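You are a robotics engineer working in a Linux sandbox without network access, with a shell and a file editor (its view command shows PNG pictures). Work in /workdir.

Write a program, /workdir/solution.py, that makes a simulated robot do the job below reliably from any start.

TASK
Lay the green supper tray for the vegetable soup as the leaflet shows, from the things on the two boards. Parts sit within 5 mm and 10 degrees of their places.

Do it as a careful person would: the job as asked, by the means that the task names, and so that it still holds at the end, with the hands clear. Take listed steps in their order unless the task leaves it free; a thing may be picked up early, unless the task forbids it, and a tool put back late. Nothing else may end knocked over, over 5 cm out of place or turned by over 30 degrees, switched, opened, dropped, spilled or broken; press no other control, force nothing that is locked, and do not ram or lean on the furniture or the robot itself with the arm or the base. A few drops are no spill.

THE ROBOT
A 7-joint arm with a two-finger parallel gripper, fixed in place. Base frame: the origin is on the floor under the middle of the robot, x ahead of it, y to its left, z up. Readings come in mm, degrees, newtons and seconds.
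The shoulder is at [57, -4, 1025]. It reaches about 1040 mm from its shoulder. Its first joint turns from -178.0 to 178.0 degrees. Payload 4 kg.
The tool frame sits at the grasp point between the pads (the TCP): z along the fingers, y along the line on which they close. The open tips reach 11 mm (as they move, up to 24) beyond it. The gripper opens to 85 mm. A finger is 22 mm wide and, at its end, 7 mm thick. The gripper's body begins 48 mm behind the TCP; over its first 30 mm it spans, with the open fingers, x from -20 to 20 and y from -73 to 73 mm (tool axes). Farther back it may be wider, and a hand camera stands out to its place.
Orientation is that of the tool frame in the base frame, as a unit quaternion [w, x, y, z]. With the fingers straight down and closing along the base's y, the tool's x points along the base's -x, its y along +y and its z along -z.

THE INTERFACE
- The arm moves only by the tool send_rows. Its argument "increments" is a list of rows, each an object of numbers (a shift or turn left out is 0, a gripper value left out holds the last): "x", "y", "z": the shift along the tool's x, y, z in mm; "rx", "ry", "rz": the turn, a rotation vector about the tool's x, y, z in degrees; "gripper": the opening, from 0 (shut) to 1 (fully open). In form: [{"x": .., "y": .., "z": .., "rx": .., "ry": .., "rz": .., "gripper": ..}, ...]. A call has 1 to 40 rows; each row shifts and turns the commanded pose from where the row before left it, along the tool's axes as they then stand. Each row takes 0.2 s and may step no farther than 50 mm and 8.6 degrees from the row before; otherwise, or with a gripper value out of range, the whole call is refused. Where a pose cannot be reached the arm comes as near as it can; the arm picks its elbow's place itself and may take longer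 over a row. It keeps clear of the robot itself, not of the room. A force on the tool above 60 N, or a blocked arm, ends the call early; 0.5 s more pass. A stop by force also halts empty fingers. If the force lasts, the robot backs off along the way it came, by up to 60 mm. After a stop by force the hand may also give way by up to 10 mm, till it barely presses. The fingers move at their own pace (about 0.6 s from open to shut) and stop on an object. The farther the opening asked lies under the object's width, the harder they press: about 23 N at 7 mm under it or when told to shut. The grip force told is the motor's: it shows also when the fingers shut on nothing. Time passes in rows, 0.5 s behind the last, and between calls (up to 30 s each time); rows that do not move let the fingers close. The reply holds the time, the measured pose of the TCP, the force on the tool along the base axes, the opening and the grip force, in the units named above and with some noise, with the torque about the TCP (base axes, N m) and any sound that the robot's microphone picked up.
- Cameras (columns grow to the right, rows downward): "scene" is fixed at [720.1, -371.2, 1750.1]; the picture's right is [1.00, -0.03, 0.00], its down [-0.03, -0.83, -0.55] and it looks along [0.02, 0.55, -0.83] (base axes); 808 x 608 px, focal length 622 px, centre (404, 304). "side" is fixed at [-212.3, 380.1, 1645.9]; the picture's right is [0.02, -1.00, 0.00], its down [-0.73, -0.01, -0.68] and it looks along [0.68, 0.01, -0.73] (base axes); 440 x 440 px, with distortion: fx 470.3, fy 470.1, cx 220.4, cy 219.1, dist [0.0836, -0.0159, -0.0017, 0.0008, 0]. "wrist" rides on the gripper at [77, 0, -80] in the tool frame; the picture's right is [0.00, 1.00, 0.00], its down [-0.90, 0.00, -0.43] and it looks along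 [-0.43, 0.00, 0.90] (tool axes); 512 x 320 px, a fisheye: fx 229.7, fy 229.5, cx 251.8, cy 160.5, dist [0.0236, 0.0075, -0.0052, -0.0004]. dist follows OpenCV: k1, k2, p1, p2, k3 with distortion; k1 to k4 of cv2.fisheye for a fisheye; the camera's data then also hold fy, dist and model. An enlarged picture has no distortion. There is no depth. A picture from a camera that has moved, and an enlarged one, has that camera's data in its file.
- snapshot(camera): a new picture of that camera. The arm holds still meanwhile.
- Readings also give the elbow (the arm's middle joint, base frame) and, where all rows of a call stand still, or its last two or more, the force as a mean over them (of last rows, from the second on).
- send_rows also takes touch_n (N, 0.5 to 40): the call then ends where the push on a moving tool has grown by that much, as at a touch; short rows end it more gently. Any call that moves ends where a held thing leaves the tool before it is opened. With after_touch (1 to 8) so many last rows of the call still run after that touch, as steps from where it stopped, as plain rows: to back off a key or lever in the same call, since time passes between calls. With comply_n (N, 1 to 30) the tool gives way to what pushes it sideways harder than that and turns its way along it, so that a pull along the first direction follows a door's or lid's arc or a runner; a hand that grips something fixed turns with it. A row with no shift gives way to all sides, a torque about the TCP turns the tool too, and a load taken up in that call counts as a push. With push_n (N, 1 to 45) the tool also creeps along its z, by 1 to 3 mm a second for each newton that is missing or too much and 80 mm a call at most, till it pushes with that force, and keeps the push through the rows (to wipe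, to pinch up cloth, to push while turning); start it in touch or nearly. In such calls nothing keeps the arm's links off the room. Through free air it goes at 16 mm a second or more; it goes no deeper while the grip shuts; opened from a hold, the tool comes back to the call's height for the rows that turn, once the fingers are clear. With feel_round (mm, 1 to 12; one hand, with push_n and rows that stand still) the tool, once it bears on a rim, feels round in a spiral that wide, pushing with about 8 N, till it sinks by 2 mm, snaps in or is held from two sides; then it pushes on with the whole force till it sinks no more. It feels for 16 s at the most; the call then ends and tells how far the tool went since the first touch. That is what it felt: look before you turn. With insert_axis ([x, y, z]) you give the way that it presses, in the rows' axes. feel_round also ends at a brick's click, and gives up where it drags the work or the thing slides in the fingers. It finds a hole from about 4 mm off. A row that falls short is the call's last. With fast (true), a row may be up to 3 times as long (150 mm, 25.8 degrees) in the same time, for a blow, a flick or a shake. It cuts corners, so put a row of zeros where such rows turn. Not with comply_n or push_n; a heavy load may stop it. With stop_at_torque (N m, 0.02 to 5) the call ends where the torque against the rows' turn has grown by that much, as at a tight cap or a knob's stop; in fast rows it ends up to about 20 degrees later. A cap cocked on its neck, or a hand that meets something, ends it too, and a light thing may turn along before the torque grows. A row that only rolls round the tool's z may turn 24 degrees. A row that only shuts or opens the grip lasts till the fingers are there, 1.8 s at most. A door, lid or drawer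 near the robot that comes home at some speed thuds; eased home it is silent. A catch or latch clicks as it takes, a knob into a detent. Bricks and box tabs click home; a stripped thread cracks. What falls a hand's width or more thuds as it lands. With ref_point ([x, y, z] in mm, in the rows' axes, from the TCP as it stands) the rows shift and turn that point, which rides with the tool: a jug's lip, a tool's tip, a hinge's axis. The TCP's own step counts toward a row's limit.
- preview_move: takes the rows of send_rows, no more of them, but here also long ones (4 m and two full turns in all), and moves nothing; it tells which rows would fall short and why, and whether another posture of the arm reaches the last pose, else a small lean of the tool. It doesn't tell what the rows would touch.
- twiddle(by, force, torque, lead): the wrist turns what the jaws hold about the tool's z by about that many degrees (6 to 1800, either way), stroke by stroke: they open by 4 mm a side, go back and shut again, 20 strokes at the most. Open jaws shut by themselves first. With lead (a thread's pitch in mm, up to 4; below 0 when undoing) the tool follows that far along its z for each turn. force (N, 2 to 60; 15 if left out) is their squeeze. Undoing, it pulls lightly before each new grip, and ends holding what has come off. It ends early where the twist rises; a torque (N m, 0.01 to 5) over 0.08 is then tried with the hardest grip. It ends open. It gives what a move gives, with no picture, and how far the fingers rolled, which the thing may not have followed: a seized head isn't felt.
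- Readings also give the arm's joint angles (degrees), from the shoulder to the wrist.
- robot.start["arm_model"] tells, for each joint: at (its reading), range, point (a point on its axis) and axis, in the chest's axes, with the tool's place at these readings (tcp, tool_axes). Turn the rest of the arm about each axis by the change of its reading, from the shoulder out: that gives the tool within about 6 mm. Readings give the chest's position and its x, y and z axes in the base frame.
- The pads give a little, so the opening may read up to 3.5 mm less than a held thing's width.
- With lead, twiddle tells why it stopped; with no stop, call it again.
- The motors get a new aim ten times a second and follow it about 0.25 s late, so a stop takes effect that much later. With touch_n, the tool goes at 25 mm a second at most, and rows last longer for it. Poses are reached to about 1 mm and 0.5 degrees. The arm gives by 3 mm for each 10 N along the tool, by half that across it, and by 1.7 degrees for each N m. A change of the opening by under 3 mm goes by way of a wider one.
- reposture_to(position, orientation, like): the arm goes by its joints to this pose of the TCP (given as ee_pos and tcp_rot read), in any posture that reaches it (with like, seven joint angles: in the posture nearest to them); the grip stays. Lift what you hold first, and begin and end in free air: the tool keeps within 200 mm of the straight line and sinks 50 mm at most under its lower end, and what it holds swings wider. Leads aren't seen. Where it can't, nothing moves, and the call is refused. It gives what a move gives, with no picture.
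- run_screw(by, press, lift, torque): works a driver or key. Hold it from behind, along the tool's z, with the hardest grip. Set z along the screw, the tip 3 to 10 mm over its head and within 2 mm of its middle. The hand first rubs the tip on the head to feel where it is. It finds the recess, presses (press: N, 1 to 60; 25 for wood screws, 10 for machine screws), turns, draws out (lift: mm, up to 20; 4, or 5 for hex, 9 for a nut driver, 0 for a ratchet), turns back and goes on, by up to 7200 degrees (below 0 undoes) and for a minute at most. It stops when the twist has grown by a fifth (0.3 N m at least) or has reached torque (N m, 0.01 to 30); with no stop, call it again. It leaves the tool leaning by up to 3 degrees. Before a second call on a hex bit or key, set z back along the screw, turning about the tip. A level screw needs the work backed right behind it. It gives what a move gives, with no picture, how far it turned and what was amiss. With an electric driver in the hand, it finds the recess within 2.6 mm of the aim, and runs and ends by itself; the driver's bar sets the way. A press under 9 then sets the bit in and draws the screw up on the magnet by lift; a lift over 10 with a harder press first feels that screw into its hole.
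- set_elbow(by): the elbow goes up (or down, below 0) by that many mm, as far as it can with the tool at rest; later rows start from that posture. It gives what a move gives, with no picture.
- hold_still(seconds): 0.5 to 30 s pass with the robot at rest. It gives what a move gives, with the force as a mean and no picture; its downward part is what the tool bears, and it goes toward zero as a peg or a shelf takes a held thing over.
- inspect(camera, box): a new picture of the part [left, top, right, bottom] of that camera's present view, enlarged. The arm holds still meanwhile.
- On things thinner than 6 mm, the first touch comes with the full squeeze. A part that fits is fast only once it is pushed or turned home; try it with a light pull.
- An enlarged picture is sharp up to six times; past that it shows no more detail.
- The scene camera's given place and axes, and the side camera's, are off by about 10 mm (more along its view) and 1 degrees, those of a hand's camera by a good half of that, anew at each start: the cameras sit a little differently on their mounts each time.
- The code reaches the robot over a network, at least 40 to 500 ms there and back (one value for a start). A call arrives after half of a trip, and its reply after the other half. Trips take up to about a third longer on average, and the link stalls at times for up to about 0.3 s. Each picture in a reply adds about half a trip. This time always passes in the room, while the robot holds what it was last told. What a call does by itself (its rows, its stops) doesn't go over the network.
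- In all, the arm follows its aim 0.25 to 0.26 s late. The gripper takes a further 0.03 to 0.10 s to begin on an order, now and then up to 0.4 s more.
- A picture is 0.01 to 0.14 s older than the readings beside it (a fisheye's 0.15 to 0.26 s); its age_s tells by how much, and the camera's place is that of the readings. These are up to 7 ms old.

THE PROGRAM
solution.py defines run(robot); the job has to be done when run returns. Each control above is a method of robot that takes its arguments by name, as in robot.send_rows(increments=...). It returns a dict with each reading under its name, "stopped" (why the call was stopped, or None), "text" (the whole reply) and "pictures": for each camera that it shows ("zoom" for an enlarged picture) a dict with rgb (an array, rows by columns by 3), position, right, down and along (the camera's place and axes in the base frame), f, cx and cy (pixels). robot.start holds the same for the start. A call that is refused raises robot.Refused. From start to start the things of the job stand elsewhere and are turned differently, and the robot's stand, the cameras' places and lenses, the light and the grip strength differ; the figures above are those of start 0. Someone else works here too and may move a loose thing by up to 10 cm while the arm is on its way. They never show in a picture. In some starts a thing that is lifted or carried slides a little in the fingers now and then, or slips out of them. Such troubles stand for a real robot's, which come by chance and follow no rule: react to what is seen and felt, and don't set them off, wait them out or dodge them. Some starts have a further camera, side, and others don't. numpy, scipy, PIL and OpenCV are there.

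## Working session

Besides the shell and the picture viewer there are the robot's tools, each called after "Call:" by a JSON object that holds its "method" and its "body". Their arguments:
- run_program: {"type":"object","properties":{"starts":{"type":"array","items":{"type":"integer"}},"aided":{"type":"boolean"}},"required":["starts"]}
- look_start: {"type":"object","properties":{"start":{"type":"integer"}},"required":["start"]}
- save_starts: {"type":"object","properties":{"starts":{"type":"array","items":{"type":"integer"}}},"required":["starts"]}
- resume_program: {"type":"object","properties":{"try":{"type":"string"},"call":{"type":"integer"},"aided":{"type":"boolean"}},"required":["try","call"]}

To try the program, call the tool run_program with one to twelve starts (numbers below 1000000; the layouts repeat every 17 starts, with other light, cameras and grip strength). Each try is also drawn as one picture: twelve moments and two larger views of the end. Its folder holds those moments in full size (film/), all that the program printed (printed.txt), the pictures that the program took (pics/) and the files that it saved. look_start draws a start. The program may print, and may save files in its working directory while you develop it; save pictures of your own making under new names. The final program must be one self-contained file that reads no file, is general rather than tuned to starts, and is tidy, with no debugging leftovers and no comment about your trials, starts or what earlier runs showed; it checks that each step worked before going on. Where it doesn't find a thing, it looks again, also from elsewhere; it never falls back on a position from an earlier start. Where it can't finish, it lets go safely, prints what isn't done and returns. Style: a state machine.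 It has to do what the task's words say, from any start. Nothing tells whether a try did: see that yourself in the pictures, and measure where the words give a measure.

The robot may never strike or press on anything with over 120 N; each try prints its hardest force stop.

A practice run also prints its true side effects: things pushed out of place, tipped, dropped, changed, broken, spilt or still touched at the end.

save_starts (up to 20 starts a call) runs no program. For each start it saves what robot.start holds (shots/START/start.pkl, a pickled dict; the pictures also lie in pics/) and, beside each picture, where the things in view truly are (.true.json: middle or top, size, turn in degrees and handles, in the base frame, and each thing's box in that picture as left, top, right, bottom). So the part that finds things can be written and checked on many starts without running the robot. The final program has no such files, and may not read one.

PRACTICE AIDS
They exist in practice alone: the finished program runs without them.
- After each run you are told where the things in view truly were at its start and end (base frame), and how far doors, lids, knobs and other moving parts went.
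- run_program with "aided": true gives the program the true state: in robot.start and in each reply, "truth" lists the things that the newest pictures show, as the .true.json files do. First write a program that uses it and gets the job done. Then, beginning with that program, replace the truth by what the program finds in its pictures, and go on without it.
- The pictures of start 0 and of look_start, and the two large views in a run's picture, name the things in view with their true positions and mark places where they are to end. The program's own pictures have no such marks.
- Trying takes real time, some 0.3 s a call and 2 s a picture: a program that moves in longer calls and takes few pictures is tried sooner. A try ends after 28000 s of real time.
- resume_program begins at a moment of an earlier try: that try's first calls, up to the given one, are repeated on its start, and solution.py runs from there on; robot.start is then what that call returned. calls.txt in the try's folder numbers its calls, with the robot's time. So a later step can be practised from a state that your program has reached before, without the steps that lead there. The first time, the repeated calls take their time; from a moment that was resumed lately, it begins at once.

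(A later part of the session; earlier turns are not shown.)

```bash
cd /workdir; grep -n "" runs/033_start218/log.txt | awk -F: '{print}' | awk '$0 ~ /^[0-9]+: *(9[0-9][0-9]|1[0-3][0-9][0-9])\./' | cut -c1-220 | head -70
```

```text
305: 900.8    INJECTED DROP [755.  14. 803.] height 43
306: 902.4 SETBACK it slipped out of the fingers
307: 902.4 far toast recover gap 18.0 sq 0 
308: 904.6 far toast look gap 18.0 sq 0.2 
309: 910.3    pic 94
310: 913.4    pic 95
311: 918.3    pic 96
312: 926.0    pic 97
313: 926.0    track far toast n3 0.34/0.01/0.7 NOTGOOD at [596.7 258.4 777.8] lean 6 moved 14.4 ERR [-74.3 163.4   9.8] tilt 6/175 yaw 3.4 1.1s
314: 926.0    search far toast n3 0.70/0.32/3.0  at [671.2  95.4 768.9] lean 1 ERR [0.2 0.4 0.9] tilt 1/175 yaw 0.4 5.9s
315: 937.7    pic 98
316: 942.5    pic 99
317: 950.2    pic 100
318: 950.2    track far toast n3 0.72/0.29/3.0  at [671.7  94.2 769.3] lean 4 moved 1.3 ERR [ 0.7 -0.8  1.3] tilt 4/175 yaw 0.3 1.1s
319: 950.2 far toast choose_grasp gap 85.2 sq 0.1 
320: 950.2 far toast reach gap 85.2 sq 0.1 score 26.0 w11 pick -45 [-6. -4.  0.] place -43
321: 962.8    pic 101
322: 962.8    track far toast n1 0.81/0.27/1.0  at [672.4  93.6 769.3] lean 4 moved 1.0 ERR [ 1.4 -1.4  1.3] tilt 4/175 yaw 0.6 0.3s
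323: 969.7 far toast grip gap 21.6 sq 0.1 
324: 969.7    pic 102
325: 969.7    track far toast n1 0.83/0.29/1.0  at [666.1 100.  769.3] lean 4 moved 9.0 ERR [-4.9  5.   1.3] tilt 4/175 yaw 0.5 0.2s
326: 969.7 SETBACK it is no longer where it was
327: 969.7 far toast recover gap 21.6 sq 0.1 
328: 973.5 far toast look gap 21.6 sq 0.0 
329: 979.9    pic 103
330: 979.9    track far toast n1 0.87/0.20/1.0 NOTGOOD at [672.3  94.  769.3] lean 4 moved 0.5 ERR [ 1.3 -1.   1.3] tilt 4/175 yaw 0.4 0.3s
331: 979.9    search far toast n1 0.76/0.23/1.0  at [664.6 103.3 770.5] lean 4 ERR [-6.4  8.3  2.5] tilt 4/175 yaw 0.3 1.1s
332: 984.3    pic 104
333: 989.1    pic 105
334: 996.7    pic 106
335: 996.7    track far toast n3 0.27/0.01/2.3 NOTGOOD at [603.7 250.8 767.9] lean 2 moved 2.1 ERR [-6.730e+01  1.558e+02 -1.000e-01] tilt 2/175 yaw 2.4 1.5s
336: 996.7    search far toast n3 0.00/0.00/0.0 NOTGOOD at [ 0.  0. 29.] lean 0 ERR [-671.  -95. -739.] tilt 0/175 yaw 45.0 6.0s
337: 996.7    search far toast n3 0.32/0.59/2.7 NOTGOOD at [782.9  29.3 777.6] lean 88 ERR [-37.1  39.3   9.6] tilt 88/0 yaw -66.5 9.6s
338: 996.7    search far toast n3 0.44/0.25/2.3 NOTGOOD at [822.8 -28.4 735.8] lean 92 ERR [  2.8 -18.4 -32.2] tilt 92/0 yaw -1.8 12.4s
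339: 996.7    search far toast n3 0.00/0.00/0.0 NOTGOOD at [ 0.  0. 29.] lean 0 ERR [-671.  -95. -739.] tilt 0/175 yaw 45.0 2.4s
340: 996.7    search far toast n3 0.43/0.78/1.9  at [809.3  -8.7 803.1] lean 80 ERR [-10.7   1.3  35.1] tilt 80/0 yaw -1.3 3.4s
341: 996.7    search far toast n3 0.45/0.27/2.2 NOTGOOD at [822.8 -28.8 741. ] lean 92 ERR [  2.8 -18.8 -27. ] tilt 92/0 yaw -2.4 4.1s
342:1031.2    pic 107
343:1036.2    pic 108
344:1044.0    pic 109
345:1044.0    track far toast n3 0.37/0.35/2.4 NOTGOOD at [808.   -9.3 804. ] lean 79 moved 1.7 ERR [-12.    0.7  36. ] tilt 79/0 yaw 6.4 1.1s
346:1044.0    tumble far toast n3 0.00/0.00/0.0 NOTGOOD at [827.3 -17.5 777.7] lean 66 ERR [ 7.3 -7.5  9.7] tilt 66/0 yaw -1.9 51.4s
347:1077.9    pic 110
348:1083.1    pic 111
349:1091.1    pic 112
350:1091.1    track far toast n3 0.00/0.00/0.0 NOTGOOD at [602.1 249.3 768. ] lean 0 moved 0.0 ERR [-68.9 154.3   0. ] tilt 0/175 yaw 2.6 1.1s
351:1091.1    search far toast n3 0.45/0.80/2.6  at [677.7  97.9 770.9] lean 13 ERR [6.7 2.9 2.9] tilt 13/175 yaw -0.3 7.6s
352:1091.1    search far toast n3 0.42/0.50/2.9 NOTGOOD at [779.7 -52.7 778.1] lean 95 ERR [11.7  7.3 10.1] tilt 95/0 yaw 32.1 12.1s
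353:1091.1    search far toast n3 0.00/0.00/0.0 NOTGOOD at [0.  0.  5.4] lean 90 ERR [-671.   -95.  -762.6] tilt 90/175 yaw 45.0 14.6s
354:1091.1    search far toast n3 0.00/0.00/0.0 NOTGOOD at [ 0.  0. 29.] lean 0 ERR [-671.  -95. -739.] tilt 0/175 yaw 45.0 2.2s
355:1091.1    search far toast n3 0.00/0.00/0.0 NOTGOOD at [ 0.   0.  46.8] lean 88 ERR [-671.   -95.  -721.2] tilt 88/175 yaw 45.0 2.8s
356:1091.1    search far toast n3 0.00/0.00/0.0 NOTGOOD at [0.  0.  5.4] lean 90 ERR [-671.   -95.  -762.6] tilt 90/175 yaw 45.0 3.4s
357:1125.4    pic 113
358:1130.4    pic 114
359:1138.1    pic 115
360:1138.1    track far toast n3 0.43/0.40/3.0 NOTGOOD at [674.6  97.5 767.9] lean 15 moved 4.3 ERR [ 3.6  2.5 -0.1] tilt 15/175 yaw 0.2 1.2s
361:1138.1    tumble far toast n3 0.71/0.24/3.0  at [671.8  94.8 770.4] lean 4 ERR [ 0.8 -0.2  2.4] tilt 4/175 yaw 0.4 53.5s
362:1138.1 far toast choose_grasp gap 84.6 sq 0.1 
363:1138.1 far toast reach gap 84.6 sq 0.1 score 25.9 w11 pick -45 [2. 3. 0.] place -42
364:1177.0    pic 116
365:1177.0    track far toast n1 0.79/0.27/1.0  at [670.4  96.1 770.4] lean 4 moved 2.0 ERR [-0.6  1.1  2.4] tilt 4/175 yaw 0.5 0.4s
366:1188.1 far toast grip gap 21.2 sq 0.0 
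367:1188.1    pic 117
368:1188.1    track far toast n1 0.73/0.27/1.0  at [670.8  95.2 770.4] lean 4 moved 1.2 ERR [-0.2  0.2  2.4] tilt 4/175 yaw 0.5 0.3s
369:1191.4    pic 118
370:1191.4    track far toast n1 0.69/0.29/0.7  at [671.7  96.5 796. ] lean 2 moved 1.2 ERR [-0.3  1.5  1. ] tilt 2/175 yaw 0.8 0.4s
371:1191.4 far toast carry gap 10.4 sq 14.7 
372:1191.4    route [(670, 96, 36), (672, 120, 28), (673, 143, 33), (670, 165, 34), (664, 185, 52), (653, 203, 53), (639, 219, 53), (621, 235, 53), (602, 249, 54)] 0.2s
373:1196.8    pic 119
374:1196.8    track far toast n1 0.76/0.25/0.7  at [603.4 249.6 809.5] lean 0 moved 0.2 ERR [-0.6  0.6  1.5] tilt 0/177 yaw 0.9 0.4s
```

```bash
cd /workdir; cat src/f_fit.py
```

```text
# ---------------------------------------------------------------- fitting shapes to pictures

SCATTER = np.vstack([np.zeros(6), np.random.default_rng(0).normal(size=(400, 6))])


def hidden(thing, points, eye, grown):
    """Which points the thing hides from the eye."""
    back = inverse(thing.pose)
    points, eye = apply(back, points), apply(back, eye)
    directions = unit(eye - points)
    blocked = np.zeros(len(points), bool)
    near = np.linalg.norm(np.cross(thing.shape.middle - points, directions), axis=1) < thing.shape.radius + grown
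    for solid in thing.shape.solids if near.any() else []:
        entry, leaving = solid.span(points[near], directions[near], grown)
        blocked[near] |= (leaving > np.maximum(entry, 1.0)) & (entry < np.linalg.norm(eye - points[near], axis=1) - 25)
    return blocked


def in_sight(points, picture, others):
    """Which points are in the picture, with neither the hand nor the other things before them."""
    blocked = ~picture.shows(picture.project(points))
    for other in [*others, *([picture.hand] if picture.hand else [])]:
        blocked |= hidden(other, points, picture.eye, 1.2)
    return ~blocked


def edge_points(thing, picture, count):
    """Evenly spread points on the edges that a picture should show of a thing, and the edges' directions."""
    eye = apply(inverse(thing.pose), picture.eye)
    segments = [np.stack([line, np.roll(line, 1, axis=0)], axis=1) for line in thing.shape.lines]
    segments += [solid.seen_edges(eye) for solid in thing.shape.solids if thing.shape.outlined]
    starts, ends = apply(thing.pose, np.vstack(segments)).transpose(1, 0, 2)
    lengths = np.linalg.norm(np.cross(ends - starts, unit(starts - picture.eye)), axis=1)
    lengths *= lengths > 0.3 * np.linalg.norm(ends - starts, axis=1)
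    at = (np.arange(count) + 0.5) / count * lengths.sum()
    k = np.searchsorted(np.cumsum(lengths), at)
    back = ((np.cumsum(lengths)[k] - at) / lengths[k])[:, None]
    points = ends[k] * (1 - back) + starts[k] * back
    front = ~hidden(thing, points, picture.eye, -0.4)
    return points[front], unit(ends[k] - starts[k])[front]


@lru_cache(maxsize=None)
def painted_points(shape):
    """Points on a shape's coloured faces, with their normals and colours."""
    points, normals, colours = [], [], []
    for solid in shape.solids:
        if solid.colour:
            on_faces, outward = solid.surface(shape.radius / 7)
            points.append(on_faces)
            normals.append(outward)
            colours.append(np.where(outward[:, 2] > 0.95, solid.top_colour, solid.colour))
    return np.vstack(points), np.vstack(normals), np.concatenate(colours)


def face_points(thing, picture):
    """Painted points that face the camera, with their colours and their shares of the view."""
    points, normals, colours = painted_points(thing.shape)
    points = apply(thing.pose, points)
    facing = np.einsum('ij,ij->i', normals @ thing.pose[:3, :3].T, unit(picture.eye - points))
    front = facing > 0.25
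    front[front] = ~hidden(thing, points[front], picture.eye, -0.4)
    return points[front], colours[front], facing[front] / max(facing[front].sum(), 1e-9)


def edge_angles(picture, points, tangents):
    step = picture.project(points + 0.1 * tangents) - picture.project(points)
    return np.arctan2(step[..., 1], step[..., 0])


def rate_moves(thing, pictures, moves, slack):
    """Roughly how well the thing would match the pictures after each of some small moves."""
    scores = np.zeros(len(moves))
    for picture in pictures:
        def pixels(points):
            return picture.project(points @ moves[:, :3, :3].transpose(0, 2, 1) + moves[:, None, :3, 3])

        points, tangents = edge_points(thing, picture, 90)
        directions = np.round(edge_angles(picture, points, tangents) * DIRECTIONS / np.pi).astype(int) % DIRECTIONS
        radius = int(2 ** np.clip(np.round(np.log2(slack * picture.scale(thing.middle))), 0, 3))
        for direction in np.unique(directions):
            there = pixels(points[directions == direction])
            scores += sample(picture.edge_map(direction, radius), there).sum(1) / len(points)
        points, colours, shares = face_points(thing, picture)
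        for colour in np.unique(colours):
            there = pixels(points[colours == colour])
            scores += sample(picture.colour_map(colour), there) @ shares[colours == colour]
    return scores


class Edges:
    """The edges that a picture shows close to those expected of a thing."""

    def __init__(self, thing, picture, others, reach):
        points, tangents = edge_points(thing, picture, 320)
        seen = in_sight(points, picture, others)
        self.share = seen.sum() / max(len(seen), 1)
        self.points, tangents = points[seen], tangents[seen]
        self.across = unit(np.cross(tangents, self.points - picture.eye))
        self.pixel = 1 / picture.scale(thing.middle)
        step = min(0.6 * self.pixel, reach / 4)
        offsets = np.arange(-reach - step, reach + 2 * step, step)
        slopes = sample(picture.slopes, picture.project(self.points[:, None] + offsets[:, None] * self.across[:, None]))
        contrast = edge_contrast(slopes, edge_angles(picture, self.points, tangents)[:, None])
        before, here, after = contrast[:, :-2], contrast[:, 1:-1], contrast[:, 2:]
        peaks = (here > before) & (here >= after)
        self.strengths = edge_match(here) * peaks
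        self.offsets = offsets[1:-1] + step * np.where(peaks, peak_offset(before, here, after), 0)
        self.tolerance = float(np.hypot(0.45, 0.7 * self.pixel))

    def weights(self, expected, tolerance):
        return self.strengths * np.exp(-0.5 * ((self.offsets - expected) / tolerance) ** 2)


def moved_by(change, frame):
    """The move in the base frame that shifts and turns by six values in another frame."""
    return frame @ shift(*change[:3]) @ turn(*change[3:]) @ inverse(frame)


def refine(thing, pictures, others, spread, frame=None, start=None):
    """Fits the thing's pose to the pictures' edges, from where it is or from another start.

    spread says how far it may well have shifted along and turned about the axes of frame.
    """
    frame = shift(*thing.middle) if frame is None else frame
    stiffness = np.diag(1 / np.maximum(spread, 1e-4) ** 2)
    begun = inverse(frame) @ (start or thing).pose @ inverse(thing.pose) @ frame
    change = np.append(begun[:3, 3], rotation_vector(begun))
    for reach in (4.5, 3.0, 2.0):
        trial = replace(thing, pose=moved_by(change, frame) @ thing.pose)
        found = [Edges(trial, picture, others, reach) for picture in pictures]
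        pivot = apply(frame, change[:3])
        levers = [np.hstack([edges.across @ frame[:3, :3],
                             np.radians(np.cross(edges.points - pivot, edges.across)) @ frame[:3, :3]])
                  for edges in found]
        step = np.zeros(6)
        for looseness in np.geomspace(reach / 2, reach / 6, 7):
            system, pull = stiffness.copy(), -stiffness @ change
            for edges, lever in zip(found, levers):
                weights = edges.weights((lever @ step)[:, None], max(looseness, edges.tolerance))
                total = weights.sum(1) + 1e-9
                trust = total / (total + 0.25) * 0.1 / edges.tolerance ** 2
                system += lever.T @ (lever * trust[:, None])
                pull += lever.T @ (trust * (weights * edges.offsets).sum(1) / total)
            step = np.linalg.solve(system, pull)
        change += step
    return replace(thing, pose=moved_by(change, frame) @ thing.pose)


@dataclass
class Match:
    thing: Thing
    edges: float      # the share of its visible edges that the pictures bear out
    colour: float     # the same for its colours
    sight: float      # how much of it is in sight, summed over the pictures

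    @property
    def quality(self):
        return (self.edges + 0.6 * min(self.colour, 0.65)) / 1.6

    @property
    def evidence(self):
        return self.sight * (self.quality - CHANCE)

    @property
    def good(self):
        return self.quality > 0.45 and self.edges > 0.4 and self.colour > 0.22 and self.sight > 0.2

    @property
    def clear(self):
        return self.good and self.edges > 0.55


def judge(thing, pictures, others):
    """How well the pictures bear out a thing; not at all where it would only be a twin's double."""
    edges, colour, sight = 0.0, 0.0, 1e-9
    double = any(other.shape is thing.shape and thing.shape.hull.holds(apply(inverse(other.pose), thing.middle), 4)
                 for other in others)
    for picture in [] if double else pictures:
        found = Edges(thing, picture, others, 2.0)
        points, colours, shares = face_points(thing, picture)
        shares = shares * in_sight(points, picture, others)
        if found.share > 0.1 and shares.any():
            tones = sample(picture.tones, picture.project(points))
            colour += found.share * sum(colour_match(tones[colours == name], name) @ shares[colours == name]
                                        for name in np.unique(colours)) / shares.sum()
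            edges += found.share * found.weights(0, found.tolerance).max(1).mean()
            sight += found.share
    return Match(thing, edges / sight, colour / sight, sight)


def moves_of(changes, frame):
    """moved_by for many changes at once."""
    moves = np.tile(np.eye(4), (len(changes), 1, 1))
    moves[:, :3, :3] = Rotation.from_rotvec(changes[:, 3:], degrees=True).as_matrix()
    moves[:, :3, 3] = changes[:, :3]
    return frame @ moves @ inverse(frame)


def home_in(thing, pictures, spread, frame):
    """Takes the thing to where it matches best, by ever smaller moves; spread is that of the first ones."""
    spread, change = np.array(spread, float), np.zeros(6)
    size = max(*spread[:3], *np.radians(spread[3:]) * thing.shape.radius)
    for share in 0.6 ** np.arange(np.log(0.7 / size) / np.log(0.6)):
        changes = change + SCATTER * spread * share
        here = moved_by(change, frame)
        moves = moves_of(changes, frame) @ inverse(here)
        scores = rate_moves(replace(thing, pose=here @ thing.pose), pictures, moves, size * share / 2)
        change = changes[(scores - 0.004 * ((changes / np.maximum(spread, 1e-4)) ** 2).sum(1)).argmax()]
    return replace(thing, pose=moved_by(change, frame) @ thing.pose)


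def track(thing, pictures, others, spread, frame=None):
    """The best match of a thing close to its expected pose."""
    frame = shift(*thing.middle) if frame is None else frame
    near, far = (judge(refine(thing, pictures, others, spread, frame, start), pictures, others)
                 for start in (thing, home_in(thing, pictures, spread, frame)))
    return far if far.quality > near.quality + 0.02 else near


def best_of(matches):
    return max(matches, key=lambda match: (match.good, match.evidence))


def search(thing, pictures, others, floor, centre, radius, keep=4, loose=False):
    """The best match of a thing that rests, turned anyhow, within a radius of the centre.

    floor gives the height that it would rest on at each spot, or NaN where it cannot be.
    A loose thing may also lean on something.
    """
    step = max(5.0, thing.shape.radius / 8)
    spin_step = np.degrees(step / thing.shape.radius)
    tiles = int(np.ceil(radius / max(90, thing.shape.radius)))
    half = radius / tiles
    inner = grid(*[np.arange(step / 2 - half, half, step)] * 2, [0])
    middle = thing.middle
    rise = middle[2] - thing.bottom
    seeds = []
    for tile in grid(*[np.arange(half - radius, radius, 2 * half)] * 2, [0]) + centre:
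        spots = tile + inner
        spots[:, 2] = floor(spots) + rise
        spots = spots[np.isfinite(spots[:, 2])]
        if not len(spots):
            continue
        tile = np.median(spots, axis=0)
        showing = [picture for picture in pictures if picture.shows(picture.project(spots)).mean() > 0.1]
        moves = moves_of(np.pad(spots - tile, ((0, 0), (0, 3))), np.eye(4))
        for spin in np.arange(0, thing.period, spin_step) if thing.turns else [0]:
            trial = replace(thing, pose=shift(*tile) @ turn(z=spin) @ shift(*-middle) @ thing.pose)
            scores = rate_moves(trial, showing, moves, step / 2)
            seeds += [(scores[k], spots[k], moves[k] @ trial.pose) for k in np.argsort(-scores)[:40]]
    spread = np.array([step, step, 6 * loose, 7 * loose, 7 * loose, spin_step * thing.turns])
    chosen, matches = [], [Match(thing, 0.0, 0.0, 0.0)]
    for score, spot, pose in sorted(seeds, key=lambda seed: -seed[0]):
        if score > 0 and len(chosen) < keep and all(np.linalg.norm(spot - other) > 2 * step for other in chosen):
            chosen.append(spot)
            matches.append(track(replace(thing, pose=pose), pictures, others, spread))
    return best_of(matches)


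def tumble(thing, pictures, others, table, keep=24):
    """The best match of a thing that is about where it is thought to be, but leans anyhow."""
    shape, seeds = thing.shape, []
    moves = moves_of(grid(*[np.arange(-28, 29, 7)] * 3, [0], [0], [0]), np.eye(4))
    for lean, spin in product(range(20, 101, 20), range(0, shape.symmetry or 1, 20)):
        for around in np.linspace(0, 360, round(18 * np.sin(np.radians(lean))), endpoint=False):
            turned = turn(z=around) @ turn(y=lean) @ turn(z=spin)
            trial = replace(thing, pose=shift(*thing.middle) @ turned @ shift(*-shape.middle))
            scores = rate_moves(trial, pictures, moves, 4) * (trial.bottom + moves[:, 2, 3] > table - 4)
            seeds.append((scores.max(), replace(trial, pose=moves[scores.argmax()] @ trial.pose)))
    seeds.sort(key=lambda seed: -seed[0])
    return best_of(track(trial, pictures, others, (7, 7, 7, 10, 10, 10)) for _, trial in seeds[:keep])
```

```bash
cd /workdir; sed -n 374,440p runs/033_start218/log.txt | cut -c1-200; sed -n 1,194p src/e_picture.py | grep -n -A28 "^COLOURS\|def colour_match" | head -80
```

```text
1196.8    track far toast n1 0.76/0.25/0.7  at [603.4 249.6 809.5] lean 0 moved 0.2 ERR [-0.6  0.6  1.5] tilt 0/177 yaw 0.9 0.4s
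1196.8 far toast set_down gap 10.4 sq 15.2 
1204.0    !! stopped in row 4: the force on the tool changed by as much as was aske [] [602.7, 247.8, 798.6] [-0.8, 0.1, 0.9]
1204.0 far toast release gap 10.4 sq 15.3 seat err [-0.3 -0.4  2. ] F [-0.8  0.1  0.9]
1207.4 far toast check gap 15.0 sq 0.1 
1214.4    pic 120
1219.4    pic 121
1227.2    pic 122
1227.2    track toast rack n3 0.61/0.58/2.5  at [585.2 230.1 748.5] lean 0 moved 0.2 ERR [ 1.2  0.1 -0.5] tilt 0/0 yaw 0.5 1.4s
1227.2    search toast rack n3 0.61/0.58/2.5  at [585.2 230.1 748.5] lean 0 ERR [ 1.2  0.1 -0.5] tilt 0/0 yaw 0.5 5.5s
1227.2    track far toast n3 0.72/0.21/2.6 NOTGOOD at [604.8 246.3 768. ] lean 0 moved 4.0 ERR [ 1.8 -0.7 -1. ] tilt 0/175 yaw -0.1 0.6s
1227.2    search far toast n3 0.60/0.20/2.6 NOTGOOD at [604.3 246.6 762. ] lean 0 ERR [ 1.3 -0.4 -7. ] tilt 0/175 yaw -0.2 4.2s
1244.5    pic 123
1249.5    pic 124
1257.4    pic 125
1257.4    track far toast n3 0.77/0.20/2.6 NOTGOOD at [604.7 246.2 770.4] lean 3 moved 4.6 ERR [ 1.7 -0.8  1.4] tilt 3/175 yaw -0.1 1.2s
1257.4    search far toast n3 0.58/0.17/2.6 NOTGOOD at [619.7 232.8 768. ] lean 2 ERR [ 16.7 -14.2  -1. ] tilt 2/175 yaw 0.1 6.5s
1257.4    search far toast n3 0.67/0.25/2.4  at [617.4 234.2 750.8] lean 94 ERR [ 14.4 -12.8 -18.2] tilt 94/175 yaw -1.1 10.0s
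1280.4    pic 126
1285.4    pic 127
1293.2    pic 128
1293.2    track far toast n3 0.67/0.27/2.5  at [615.7 234.7 751.3] lean 96 moved 1.8 ERR [ 12.7 -12.3 -17.7] tilt 96/175 yaw 11.2 1.1s
1293.2 far toast next_step gap 85.4 sq 0.1 misplaced [26.  96.5] out/side -9.0 -1.3 ERR [ 12.7 -12.3 -17.7] tilt 96/175 yaw 11.2 TRAY ERR [ 1.2  0.5 -0.2] tilt 0/0 yaw 0.0
1293.2 far toast choose_grasp gap 85.4 sq 0.1 
1293.2 far toast reach gap 85.4 sq 0.1 score -4.9 w11 pick 137 [19. 22.  0.] place 30 ASIDE [693.  73. 786.] up [-1.  0.  0.]
1304.3    pic 129
1304.3    track far toast n1 0.79/0.26/0.9  at [617.2 233.3 751.3] lean 96 moved 2.0 ERR [ 14.2 -13.7 -17.7] tilt 96/175 yaw 11.1 0.4s
1314.7 far toast grip gap 22.6 sq 0.0 
1314.7    pic 130
1314.7    track far toast n1 0.76/0.24/0.9  at [618.  232.8 751.3] lean 96 moved 0.9 ERR [ 15.  -14.2 -17.7] tilt 96/175 yaw 11.2 0.4s
1318.2    pic 131
1318.2    track far toast n1 0.72/0.24/0.7  at [616.8 234.8 778.1] lean 96 moved 1.2 ERR [ 14.8 -14.2 -16.9] tilt 96/175 yaw 13.0 0.4s
1318.2 far toast carry gap 10.7 sq 13.8 
1318.2    route [(618, 234, 54), (626, 215, 52), (635, 196, 53), (644, 177, 36), (653, 158, 35), (662, 139, 28), (671, 120, 29), (680, 102, 29), (689, 83, 29)] 0.2s
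1326.7    pic 132
1326.7    track far toast n1 0.58/0.31/0.7  at [691.7  74.7 805.4] lean 88 moved 3.4 ERR [-19.3 -11.3 -16.6] tilt 88/176 yaw 6.5 0.4s
1326.7 far toast set_down gap 10.7 sq 14.6 
1335.4 SETBACK nothing bears it at its place
1335.4 far toast recover gap 10.7 sq 14.1 
1337.4 far toast put_back gap 10.7 sq 14.3 
1337.4    route [(693, 73, 30), (684, 92, 29), (676, 111, 29), (667, 130, 28), (658, 149, 28), (649, 167, 35), (640, 186, 52), (631, 205, 53), (622, 224, 53)] 0.2s
1349.0    !! stopped in row 16: the force on the tool changed by as much as was ask [] [626.3, 222.9, 804.3] [0.1, 0.4, 0.1]
1352.4 far toast look_at_base gap 14.9 sq 0.2 
1362.8    reposture [24. 22. -0. 88.  1. 59. -3.]
1366.8    pic 133
1371.8    pic 134
1379.7    pic 135
1379.7    track toast rack n3 0.56/0.60/2.6  at [583.4 228.9 748.5] lean 0 moved 2.1 ERR [ 0.4 -0.1 -0.5] tilt 0/0 yaw 0.1 1.3s
1379.7    search toast rack n3 0.56/0.60/2.6  at [583.4 228.9 748.5] lean 0 ERR [ 0.4 -0.1 -0.5] tilt 0/0 yaw 0.1 5.2s
1379.7 far toast look gap 85.3 sq 0.0 
1392.2    pic 136
1392.2    track far toast n1 0.81/0.20/1.0 NOTGOOD at [616.6 231.5 751.3] lean 96 moved 1.9 ERR [ 13.6 -13.5 -17.7] tilt 96/175 yaw 11.2 0.3s
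1392.2    search far toast n1 0.49/0.24/1.0 NOTGOOD at [614.1 232.6 782.1] lean 96 ERR [ 11.1 -12.4  13.1] tilt 96/175 yaw 13.0 2.5s
1398.5    pic 137
1403.5    pic 138
1411.3    pic 139
1411.3    track far toast n3 0.80/0.17/2.6 NOTGOOD at [603.7 245.4 770.9] lean 4 moved 4.9 ERR [0.7 0.4 1.9] tilt 4/175 yaw -0.1 1.1s
1411.3    search far toast n3 0.50/0.18/2.7 NOTGOOD at [627.3 222.2 767.3] lean 6 ERR [ 24.3 -22.8  -1.7] tilt 6/175 yaw -0.3 6.4s
1411.3    search far toast n3 0.47/0.24/2.9 NOTGOOD at [616.3 233.6 781.2] lean 74 ERR [ 13.3 -11.4  12.2] tilt 74/175 yaw 3.2 10.3s
1411.3    search far toast n3 0.39/0.33/3.0 NOTGOOD at [768.5 176.4 734.8] lean 85 ERR [165.5 -68.6 -34.2] tilt 85/175 yaw -5.1 11.6s
1411.3    search far toast n3 0.80/0.17/2.6 NOTGOOD at [603.9 245.3 770.7] lean 3 ERR [0.9 0.3 1.7] tilt 3/175 yaw -0.1 3.8s
1411.3    search far toast n3 0.71/0.21/2.5 NOTGOOD at [593.  255.3 754.3] lean 90 ERR [-10.   10.3 -14.7] tilt 90/175 yaw -84.7 5.6s
1411.3    search far toast n3 0.71/0.08/1.7 NOTGOOD at [620.4 333.4 752. ] lean 99 ERR [ 17.4  88.4 -17. ] tilt 99/175 yaw 0.8 6.7s
1445.5    pic 140
1450.4    pic 141
1458.1    pic 142
1458.1    track far toast n3 0.77/0.16/2.6 NOTGOOD at [604.3 245.2 769.9] lean 4 moved 1.2 ERR [1.3 0.2 0.9] tilt 4/175 yaw -0.1 1.1s
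6:COLOURS = {
7-    'almond': ((-0.55, 0.08, 0.62), (0.35, 0.06, 0.18)), 'beech': ((-0.6, 0.21, 0.34), (0.4, 0.05, 0.07)),
8-    'black': ((-1.4, 0.02, 0.06), (0.45, 0.08, 0.1)), 'cream': ((-0.3, 0.02, 0.11), (0.35, 0.04, 0.06)),
9-    'green': ((-0.6, -0.36, 0.13), (0.6, 0.15, 0.08)), 'navy': ((-1.3, -0.08, -0.15), (0.4, 0.1, 0.16)),
10-    'olive': ((-1.2, -0.2, 0.5), (0.4, 0.15, 0.28)), 'purple': ((-1.3, 0.42, -0.28), (0.4, 0.13, 0.2)),
11-    'red': ((-0.95, 0.48, 0.33), (0.4, 0.1, 0.1)), 'steel': ((-0.5, 0.02, 0.1), (0.45, 0.04, 0.06)),
12-    'toast': ((-0.7, 0.28, 0.63), (0.7, 0.07, 0.13)), 'walnut': ((-1.15, 0.25, 0.21), (0.4, 0.07, 0.08)),
13-    'white': ((-0.15, 0.02, 0.09), (0.45, 0.05, 0.07)), 'yellow': ((-0.55, 0.19, 0.97), (0.4, 0.05, 0.22)),
14-}
15-GLARE_SPREAD = np.float32([0.3, 3, 0.3])    # how much more they vary where the picture is overexposed
16-TONE_AXES = np.array([[1 / 3, 1 / 3, 1 / 3], [1, -1, 0], [0, 1, -1]])
17-CHANCE = 0.35    # how well a shape matches where there is no such thing
18-DIRECTIONS = 8
19-
20-
21-def sample(image, pixels):
22-    """The image's values at pixel positions, zero outside it."""
23-    flat = pixels.reshape(-1, 2).astype(np.float32)
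24-    grid = np.resize(flat, (len(flat) // 1000 + 1, 1000, 2))
25-    values = cv2.remap(image, grid, None, cv2.INTER_LINEAR).reshape(-1, *image.shape[2:])
26-    return values[:len(flat)].reshape(*pixels.shape[:-1], *image.shape[2:])
27-
28-
29-def camera_pose(data):
30-    pose = np.eye(4)
31-    pose[:3] = np.column_stack([data['right'], data['down'], data['along'], data['position']])
32-    return pose
33-
34-
--
114:def colour_match(tones, colour):
115-    middle, spread = np.float32(COLOURS[colour])
116-    off = (tones[..., :3] - middle) / (spread * (1 + tones[..., 3:] * GLARE_SPREAD))
117-    return 1 / (1 + ((off ** 2).sum(-1) / 4) ** 2)
118-
119-
120-def edge_contrast(slopes, angle):
121-    """The squared gradient across an edge that runs at this angle, less that along it."""
122-    xx, xy, yy = np.moveaxis(slopes, -1, 0)
123-    along = xx * np.cos(angle) ** 2 + xy * np.sin(2 * angle) + yy * np.sin(angle) ** 2
124-    return np.maximum(xx + yy - 5 * along, 0)
125-
126-
127-def edge_match(contrast):
128-    return contrast / (contrast + 0.03 ** 2)
129-
130-
131-def white_of(pictures):
132-    """The colour of the cloth's ground, which is the commonest bright and nearly grey one."""
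133-    pixels = np.vstack([picture.rgb[::4, ::4][picture.free[::4, ::4] > 0] for picture in pictures]) + 1.0
134-    pixels, white = pixels[pixels.max(1) < 254], np.ones(3)
135-    for spread in (0.3, 0.12, 0.08):
136-        grey = pixels[np.ptp(np.log(pixels / white), axis=1) < spread]
137-        white = np.median(grey[grey.sum(1) >= np.median(grey.sum(1))], axis=0)
138-    return white
139-
140-
141-def peak_offset(before, peak, after):
142-    """Where the parabola through three samples has its top."""
```

```bash
cd /workdir; sed -n 1,5p src/e_picture.py; sed -n 34,113p src/e_picture.py; cat dev/raw.py; cat dev/show.py; cat dev/hooks.py | head -120
```

```text
# ---------------------------------------------------------------- pictures

# Brightness, redness and yellowness of each colour, and how widely each of the three varies.

class Picture:
    """An enlarged picture, which is free of distortion, with the hand as it stood."""

    def __init__(self, data, opening=None):
        self.rgb = data['rgb']
        self.given = self.pose = camera_pose(data)
        self.focal, self.centre = data['f'], np.array([data['cx'], data['cy']]) - 0.5
        self.hand = None
        if opening is not None:
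            self.hand = Thing('hand', hand_shape(round(opening)), self.given @ inverse(CAMERA_IN_TOOL))
        self.white = np.full(3, 200.0)
        self.maps = {}

    @property
    def eye(self):
        return self.pose[:3, 3]

    def project(self, points):
        local = (points - self.eye) @ self.pose[:3, :3]
        return self.centre + self.focal * local[..., :2] / np.maximum(local[..., 2:], 1.0)

    def scale(self, points):
        """Pixels for each mm at the points."""
        return self.focal / np.maximum((points - self.eye) @ self.pose[:3, 2], 1.0)

    def rays(self, pixels):
        """In the camera's own axes."""
        return np.column_stack([(pixels - self.centre) / self.focal, np.ones(len(pixels))])

    def shows(self, pixels):
        return ((pixels > 3) & (pixels < np.array(self.rgb.shape[1::-1]) - 4)).all(-1)

    def cover(self, things):
        """A mask of the pixels that none of the things hides."""
        mask = np.ones(self.rgb.shape[:2], np.uint8)
        for thing in things:
            for solid in thing.shape.solids:
                corners = apply(thing.pose, solid.corners)
                if ((corners - self.eye) @ self.pose[:3, 2]).min() > 15:
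                    cv2.fillConvexPoly(mask, cv2.convexHull(self.project(corners).round().astype(np.int32)), 0)
        return mask

    @cached_property
    def free(self):
        return cv2.erode(self.cover([self.hand] if self.hand else []), np.ones((7, 7)))

    def light(self, blur):
        """The picture against the cloth's white."""
        return cv2.GaussianBlur((self.rgb / self.white).astype(np.float32), None, blur) + 0.05

    @cached_property
    def tones(self):
        """Logarithmic brightness, redness and yellowness, and whether the red is overexposed."""
        glare = np.clip(self.rgb[..., 0].astype(np.float32) - 245, 0, 6) / 6
        return np.dstack([cv2.transform(np.log(self.light(0.8)), TONE_AXES), glare])

    @cached_property
    def slopes(self):
        """The products xx, xy and yy of the tones' gradients."""
        sharp, mean = self.light(0.8), self.light(6)
        x, y = (cv2.transform(cv2.Sobel(sharp, -1, *order, scale=1 / 8) / mean, TONE_AXES * [[1], [1.8], [1.3]])
                for order in ((1, 0), (0, 1)))
        return np.dstack([(x * x).sum(2), (x * y).sum(2), (y * y).sum(2)])

    def colour_map(self, colour):
        """How much better than chance each pixel matches a colour."""
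        if colour not in self.maps:
            self.maps[colour] = (colour_match(self.tones, colour) - CHANCE) * self.free
        return self.maps[colour]

    def edge_map(self, direction, slack):
        """How much better than chance an edge of that direction shows within so many pixels."""
        if (direction, slack) not in self.maps:
            strength = edge_match(edge_contrast(self.slopes, direction * np.pi / DIRECTIONS)).astype(np.float32)
            near = cv2.dilate(strength, cv2.getStructuringElement(cv2.MORPH_ELLIPSE, (2 * slack + 1,) * 2))
            self.maps[direction, slack] = (cv2.GaussianBlur(near, None, slack / 2) - CHANCE) * self.free
        return self.maps[direction, slack]


import sys,cv2
from dev.data import sheet
ims=[]
for k in sys.argv[2:]:
    im=cv2.imread(f'{sys.argv[1]}/pics/{int(k):03d}_zoom.png')[...,::-1].copy(); cv2.putText(im,k,(4,22),0,.8,(0,0,255),2); ims.append(im)
sheet(ims,cols=4,S=380)
from dev.lib import *
# show RUN index...: pictures with the believed things drawn in
def world_of(e):
    w=World(e['table'])
    for n,p in e['things']:
        if n=='board': w.boards.append(Thing(n,BOARD,p))
        elif n=='tray': w.tray=Thing(n,TRAY,p)
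        else: w.parts[n]=Thing(n,SHAPES[n],p)
    return w
if __name__=='__main__':
    P=run_pics(sys.argv[1]); ims=[]
    for i in sys.argv[2:]:
        p=P[int(i)]; w=world_of(p.e); o=w.others(None); im=overlay(p,o,o) if not i.startswith('+') else p.rgb.copy()
        cv2.putText(im,f"{i} {p.e['t']:.0f}",(4,18),0,.6,(0,0,255),2); ims.append(im)
    sheet(ims,cols=min(3,len(ims)),S=480)


# ---- DEV HOOKS
import pickle, time, traceback
NAMES={'cruet block':'cruet block','salt pot':'salt pot','pepper pot':'pepper pot','olive oil cruet':'olive oil cruet','almond oil cruet':'almond oil cruet','yellow saucer':'saucer','yellow bowl':'bowl','toast rack':'toast rack','yellow spoon':'spoon','green supper tray':'tray'}
DEV=dict(pics=[],lines=[],truth=[],t=0,job=None,state='',trace=[])
def dlog(*a): DEV['lines'].append(f"{DEV['t']:6.1f} "+' '.join(str(x) for x in a))
def terr(th):
    c=[t for t in DEV['truth'] if NAMES.get(t['name'])==th.name or (t['name']=='toast half' and th.shape is TOAST)]
    if not c: return ''
    mid=apply(th.pose,(0,0,{'spoon':11,'saucer':10,'tray':8}.get(th.shape.kind,th.shape.height/2))); t=min(c,key=lambda t:np.linalg.norm(mid-t['centre']))
    return f"ERR {(mid-t['centre']).round(1)} tilt {th.lean:.0f}/{t['tilt']}"+(f" yaw {wrap(yaw(th.pose)-t['yaw']+(90 if th.shape.kind=='rack' else 0),180):.1f}" if th.turns else '')
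def wrapf(owner,name,after):
    f=owner[name] if isinstance(owner,dict) else getattr(owner,name)
    def g(*a,**k):
        t=time.process_time(); r=f(*a,**k); after(r,time.process_time()-t,*a,**k); return r
    if isinstance(owner,dict): owner[name]=g
    else: setattr(owner,name,g)
def _read(r,dt,arm,reply):
    arm.force=np.array(reply['contact_force']); DEV['t']=reply['time']; DEV['truth']=reply.get('truth') or DEV['truth']
    DEV['trace'].append((reply['time'],DEV['state'],arm.tool.copy(),arm.gap,arm.squeeze,arm.force,arm.joints,reply.get('truth')))
    extra=[l for l in reply['text'].split('\n') if not l.startswith(('time','ee_pos','tcp_rot','contact_f','moment','finger_gap','grasp_f','joint','elbow','chest','stopped in row','mean force'))]
    if extra or reply['stopped']: dlog('   !!',(reply['stopped'] or '')[:70],str(extra)[:200],reply['ee_pos'],reply['contact_force'])
wrapf(Arm,'read',_read)
def _pic(p,dt,w,*a):
    DEV['pics'].append(dict(t=DEV['t'],state=DEV['state'],jpg=cv2.imencode('.jpg',p.rgb,[1,95,cv2.IMWRITE_JPEG_SAMPLING_FACTOR,cv2.IMWRITE_JPEG_SAMPLING_FACTOR_444])[1],given=p.given,f=p.focal,c=p.centre,gap=w.arm.gap,tool=w.arm.tool.copy(),mount=w.mount,white=w.white,truth=DEV['truth'],table=w.world.table,
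        things=[(t.name,t.pose.copy()) for t in w.world.supports+w.world.others(None)])); dlog('   pic',len(DEV['pics'])-1)
wrapf(Watcher,'picture',_pic)
def _m(tag):
    def f(m,dt,th,pics,*a,**k):
        if tag!='track' or not any(fr.name in('search','tumble') for fr in traceback.extract_stack()):
            dlog(f"   {tag} {th.name} n{len(pics)} {m.edges:.2f}/{m.colour:.2f}/{m.sight:.1f}",'' if m.good else 'NOTGOOD',f"at {m.thing.middle.round(1)} lean {m.thing.lean:.0f}"+(f" moved {np.linalg.norm(m.thing.middle-th.middle):.1f}" if tag=='track' else ''),terr(m.thing),f'{dt:.1f}s')
    return f
wrapf(globals(),'search',_m('search')); wrapf(globals(),'track',_m('track')); wrapf(globals(),'tumble',_m('tumble'))
wrapf(globals(),'calibrate',lambda r,dt,*a:dlog('   calibrate',None if r is None else (r[0][:3,3].round(1),rotation_vector(r[0]).round(2),round(r[1],1))))
wrapf(Arm,'can_follow',lambda r,dt,*a:r or dlog('   CANNOT FOLLOW'))
wrapf(Arm,'reposture',lambda r,dt,a,g:dlog('   reposture',np.round(a.joints)))
wrapf(Watcher,'doubtful',lambda r,dt,w,th,p:r and dlog('   DOUBT',th.name))
def _state(name):
    f=getattr(Job,name)
    def g(self):
        DEV['state']=f"{self.part.name if self.part else ''} {name}"; a=self.arm; x=''
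        if name=='reach':
            p=self.plan; x=f"score {p.score:.1f} w{p.grasp.width} pick {hand_angles(self.part.pose@p.grasp.tool)[0]:.0f} {hand_angles(self.part.pose@p.grasp.tool)[1].round()} place {hand_angles(p.goal@p.twist@p.grasp.tool)[0]:.0f}"+(f" ASIDE {apply(p.goal,self.part.shape.middle).round()} up {p.goal[2,:3].round(1)}" if p.aside else '')
        if name=='release': x=f"seat err {(a.tool[:3,3]-self.seat()[:3,3]).round(1)} F {a.force}"
        if name=='release': DEV['out']=unit((a.tool[:3,3]-self.goal[:3,3])*[1,1,0]) if self.plan.grasp.width<5 else unit(a.tool[:3,0]*[1,1,0])
        if name=='next_step' and self.part and self.part.name in LEAFLET:
            o=DEV.get('out',UP); d=self.part.pose[:3,3]-self.world.place_of(self.part)[:3,3]; m=self.world.misplacement(self.part)
            if m[0]<100: x=f"misplaced {np.round(m,1)} out/side {d@o:.1f} {d@np.cross(UP,o):.1f} {terr(self.part)} TRAY {terr(self.world.tray)}"
        if name=='reach' and not DEV.get('resumed'):
            w=self.world; st=dict(call=DEV['rows'],table=w.table,tray=w.tray.pose,boards=[b.pose for b in w.boards],ribs=[b.pose for b in w.ribs],parts={n:t.pose for n,t in w.parts.items()},mount=self.watcher.mount,white=self.watcher.white,lens={k:self.watcher.lens[k] for k in('cx','cy','f')},laid=set(self.laid),aim=a.aim)
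            if self.part.name not in DEV['states']: DEV['states'][self.part.name]=st; x+=f" call {DEV['rows']}"
        if name not in('next_step','locate') or x: dlog(DEV['state'],f'gap {a.gap} sq {a.squeeze}',x)
        try: return f(self)
        except (Setback,self.robot.Refused) as e: dlog('SETBACK',e); raise
    setattr(Job,name,g)
for _n in 'survey next_step look locate check look_at_base choose_grasp reach grip carry set_down release review recover put_back give_up withdraw'.split(): _state(_n)
class Proxy:
    def __init__(s,r): s.r=r; s.n=0
    def __getattr__(s,k):
        v=getattr(s.r,k)
        if k in('start','Refused'): return v
        def f(**a):
            s.n+=1
            if k=='send_rows': DEV['rows']=s.n
            r=v(**a)
            if k=='send_rows': DEV['cmd'].append((DEV['state'],a,{q:r[q] for q in('time','ee_pos','tcp_rot','stopped','text')}))
            if k=='reposture_to': DEV['cmd'].append((DEV['state'],a,{q:r[q] for q in('time','ee_pos','tcp_rot','stopped','text')}))
            return r
        return f
OPT=%DROPS%
import os
OPT.update(OPT.get('s'+os.getcwd().split('start')[-1],{}))
def run(robot):
    DEV['states']={}; DEV['cmd']=[]; robot=Proxy(robot)
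    if 'resume' in OPT:
        st=pickle.load(open(f"/workdir/runs/{OPT['resume'][0]}/states.pkl",'rb'))[OPT['resume'][1]]; DEV['resumed']=1
        robot.start.setdefault('pictures',{})['wrist']=st['lens']
        job=Job(robot); w=job.world; w.table=st['table']; w.tray=Thing('tray',TRAY,st['tray']); w.boards=[Thing('board',BOARD,p) for p in st['boards']]; w.ribs=[Thing('ribs',RIBS,p) for p in st['ribs']]
        w.parts={n:Thing(n,SHAPES[n],p) for n,p in st['parts'].items()}; job.watcher.mount,job.watcher.white,job.laid=st['mount'],st['white'],st['laid']; job.arm.aim=st['aim']
        job.survey=job.next_step
    else: job=Job(robot)
    _ns=job.next_step; shove=dict(OPT.get('shove',{})); orig=dict(LEAFLET)
    for n,(du,dv,_) in shove.items(): LEAFLET[n]=('tray',shift(du,dv)@LEAFLET[n][1])
    def ns():
        for n,(_,_,last) in list(shove.items()):
            if last in job.laid: LEAFLET[n]=orig[n]; del shove[n]; dlog('INJECTED SHOVE',n)
        r=_ns()
        return job.withdraw if 'until' in OPT and r==job.look and list(LEAFLET).index(job.todo[0])>list(LEAFLET).index(OPT['until']) else r
    job.next_step=ns
    if 'resume' in OPT: job.survey=ns
    try: job.run()
    finally:
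        if job.world.tray and len(job.world.parts)==12: dlog('FINAL',[(n[:6],*np.round(job.world.misplacement(job.world.parts[n]),1).tolist()) for n in LEAFLET])
        print('t',DEV['t'],'cpu',round(time.process_time()),'MB',__import__('resource').getrusage(0).ru_maxrss//1024,'relaid',[n for n,k in job.layings.items() if k>1],'staged',dict(job.stagings))
        open('log.txt','w').write('\n'.join(DEV['lines'])+'\n'); pickle.dump(DEV['pics'],open('pics.pkl','wb')); pickle.dump(DEV['trace'],open('trace.pkl','wb')); pickle.dump(DEV['cmd'],open('cmd.pkl','wb')); pickle.dump(DEV['states'],open('states.pkl','wb'))
wrapf(Relief,'carrying_route',lambda r,dt,rel,s,g,h,l:dlog('   route',[(*apply(p,l.mean(0))[:2].round().astype(int).tolist(),int(apply(p,l)[:,2].min()-730)) for p in r[1][::max(1,len(r[1])//7)]],f'{dt:.1f}s'))

# injected drops, for practising the recovery
DROPS=OPT
_carry_to=Job.carry_to; _dropped=Counter()
def carry_to(self,goal):
    n=self.part.name; arm=self.arm
    if _dropped[n]>=DROPS.get(self.part.shape.kind,0) or not DEV['state'].endswith('carry') or distance(arm.aim,goal)<60: return _carry_to(self,goal)
    _dropped[n]+=1; rng=np.random.default_rng(int(DEV['t']*1000)+OPT.get('seed',0))
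    legs=Relief(self.world,without=self.part).carrying_route(arm.aim,goal,hand_shape(round(arm.gap)).points,apply(self.held,self.part.shape.points))
    P=[p for leg in legs for p in eased(leg,120)]; d=np.cumsum([1.5]+[1.5+distance(a,b) for a,b in zip(P,P[1:])]); k=max(2,min(len(P)-3,int(np.searchsorted(d,rng.uniform(*OPT.get('at',(.05,.98)))*d[-1]))))
    if 'over' in OPT: k=int(np.argmin([np.linalg.norm((apply(p@self.held,self.part.shape.middle)-self.world.parts[OPT['over']].middle)[:2]) for p in P]))+OPT.get('late',0)
    arm.send(P[:k-2]) if k>40 else None
    Q=P[k-2 if k>40 else 0:k+2]; o=arm.gap+(14 if self.plan.grasp.width<5 else 7)
    rows=rows_through(arm.aim,Q); rows[-3]['gripper']=o/85
    arm.read(self.robot.send_rows(increments=rows)); arm.aim=Q[-1]
    dlog('   INJECTED DROP',apply(Q[-2]@self.held,self.part.shape.middle).round(),'height',int(apply(Q[-2]@self.held,self.part.shape.points)[:,2].min()-730))
    arm.move(shift(z=30)@arm.aim); arm.squeeze=0
    self.check_hold()
Job.carry_to=carry_to
```

```bash
cd /workdir; ls dev; ls runs/033_start218 | head; python -m dev.raw runs/033_start218 98 101 120 121 123 136
```

```text
__pycache__
aided_job.py
bias.py
bias2.py
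brief.sh
build.sh
calib.pkl
cam.py
data.py
ed.py
hooks.py
lib.py
lib0.py
log.sh
meas.py
mont.py
mv.py
plain_v1.py
plan.py
plantest.py
raw.py
score.py
show.py
showlog.py
stats.py
survey_job.py
t_cal.py
t_cal2.py
t_clip.py
t_cmd.py
t_cmd2.py
t_hand.py
t_over.py
t_refine.py
t_saucer.py
t_search.py
t_shape.py
t_shape2.py
t_shape3.py
t_slid.py
t_stage.py
t_tumble.py
t_unload.py
tmp.py
tr.py
calls.txt
cmd.pkl
film
film.png
log.txt
pics
pics.pkl
printed.txt
solution.py
states.pkl[ WARN:0@0.023] global loadsave.cpp:275 findDecoder imread_('runs/033_start218/pics/098_zoom.png'): can't open/read file: check file path/integrity
Traceback (most recent call last):
  File "/workdir/dev/raw.py", line 5, in <module>
    im=cv2.imread(f'{sys.argv[1]}/pics/{int(k):03d}_zoom.png')[...,::-1].copy(); cv2.putText(im,k,(4,22),0,.8,(0,0,255),2); ims.append(im)
       ~~~~~~~~~~~~~~~~~~~~~~~~~~~~~~~~~~~~~~~~~~~~~~~~~~~~~~~^^^^^^^^^^
TypeError: 'NoneType' object is not subscriptable
```

```bash
cd /workdir; python -m dev.show runs/033_start218 +98 +101 +120 +121 +123 +136; cat dev/lib.py; cat dev/data.py | head -60
```

```text
import glob as _g
for _f in sorted(_g.glob('/workdir/src/[a-z]_*.py')): exec(compile(open(_f).read(),_f,'exec'))
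_s=open('/workdir/dev/aided_job.py').read(); exec(_s[:_s.index('def view_pose')])
from dev.data import *
import time
CAL=pickle.load(open('/workdir/dev/calib.pkl','rb'))
def full_pose(t,shape):
    return true_pose(t,shape)
def dataset(r):
    """yields (entry, picture, dict of true things)"""
    L=load(r); w,m,z=CAL[r]; world=world_from([t for e in L[:5] for t in e['truth']][::-1] if 0 else pickle.load(open(f"/workdir/shots/{int(r.split('start')[1])%17}/start.pkl",'rb')) and __import__('json').load(open(f"/workdir/shots/{int(r.split('start')[1])%17}/pics/000_scene.true.json"))['things'])
    for e in L:
        if e['tag']=='scene': continue
        p=Picture(e['pic'],e['gap']); p.pose=p.given@m; p.white=w
        absorb(world,e['truth']); yield e,p,world
def overlay(p,things,others=(),crop=None,up=1):
    im=cv2.resize(p.rgb,None,fx=up,fy=up,interpolation=cv2.INTER_CUBIC)
    for th in things:
        E=Edges(th,p,[o for o in others if o.name!=th.name],2.0); q=E.weights(0,E.tolerance).max(1) if len(E.points) else []
        for (x,y),s in zip((p.project(E.points)+.5)*up-.5,q): cv2.circle(im,(int(x*8),int(y*8)),8,(int(255*(1-s)),int(255*s),255*(s<.3).item()),-1,cv2.LINE_AA,3)
    if crop is not None:
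        c=(p.project(crop.middle)*up).astype(int); h=int(crop.shape.radius*1.25*p.scale(crop.middle)*up)
        im=cv2.getRectSubPix(im,(2*h,2*h),tuple(map(float,c)))
    return im
FLAT=(5,5,0,0,0,5)
def run_pics(run):
    out=[]
    for e in pickle.load(open(run+'/pics.pkl','rb')):
        g=e['given']; p=Picture(dict(rgb=cv2.imdecode(e['jpg'],1),right=g[:3,0],down=g[:3,1],along=g[:3,2],position=g[:3,3],f=e['f'],cx=e['c'][0]+.5,cy=e['c'][1]+.5),e['gap'])
        p.pose=g@e['mount']; p.white=e['white']; p.e=e; out.append(p)
    return out
import sys,pickle,glob,cv2,numpy as np
sys.path.insert(0,'/workdir')
def load(path):
    L=pickle.load(open(path+'/log.pkl','rb'))
    for e in L:
        if 'jpg' in e['pic']: e['pic']['rgb']=cv2.imdecode(e['pic']['jpg'],1)
    return L
SURVEYS=sorted(glob.glob('/workdir/runs/011_*'))
FULL=sorted(glob.glob('/workdir/runs/009_*')+glob.glob('/workdir/runs/010_*'))
def sheet(ims,out='/workdir/pics/a.png',cols=4,S=450):
    o=[]
    for im in ims:
        f=S/max(im.shape[:2]); im=cv2.resize(im,None,fx=f,fy=f,interpolation=cv2.INTER_AREA if f<1 else cv2.INTER_CUBIC); c=np.zeros((S,S,3),np.uint8); c[:im.shape[0],:im.shape[1]]=im if im.ndim==3 else im[...,None]; o.append(c)
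    while len(o)%cols: o.append(np.zeros((S,S,3),np.uint8))
    cv2.imwrite(out,np.vstack([np.hstack(o[k:k+cols]) for k in range(0,len(o),cols)])[:,:,::-1])
```

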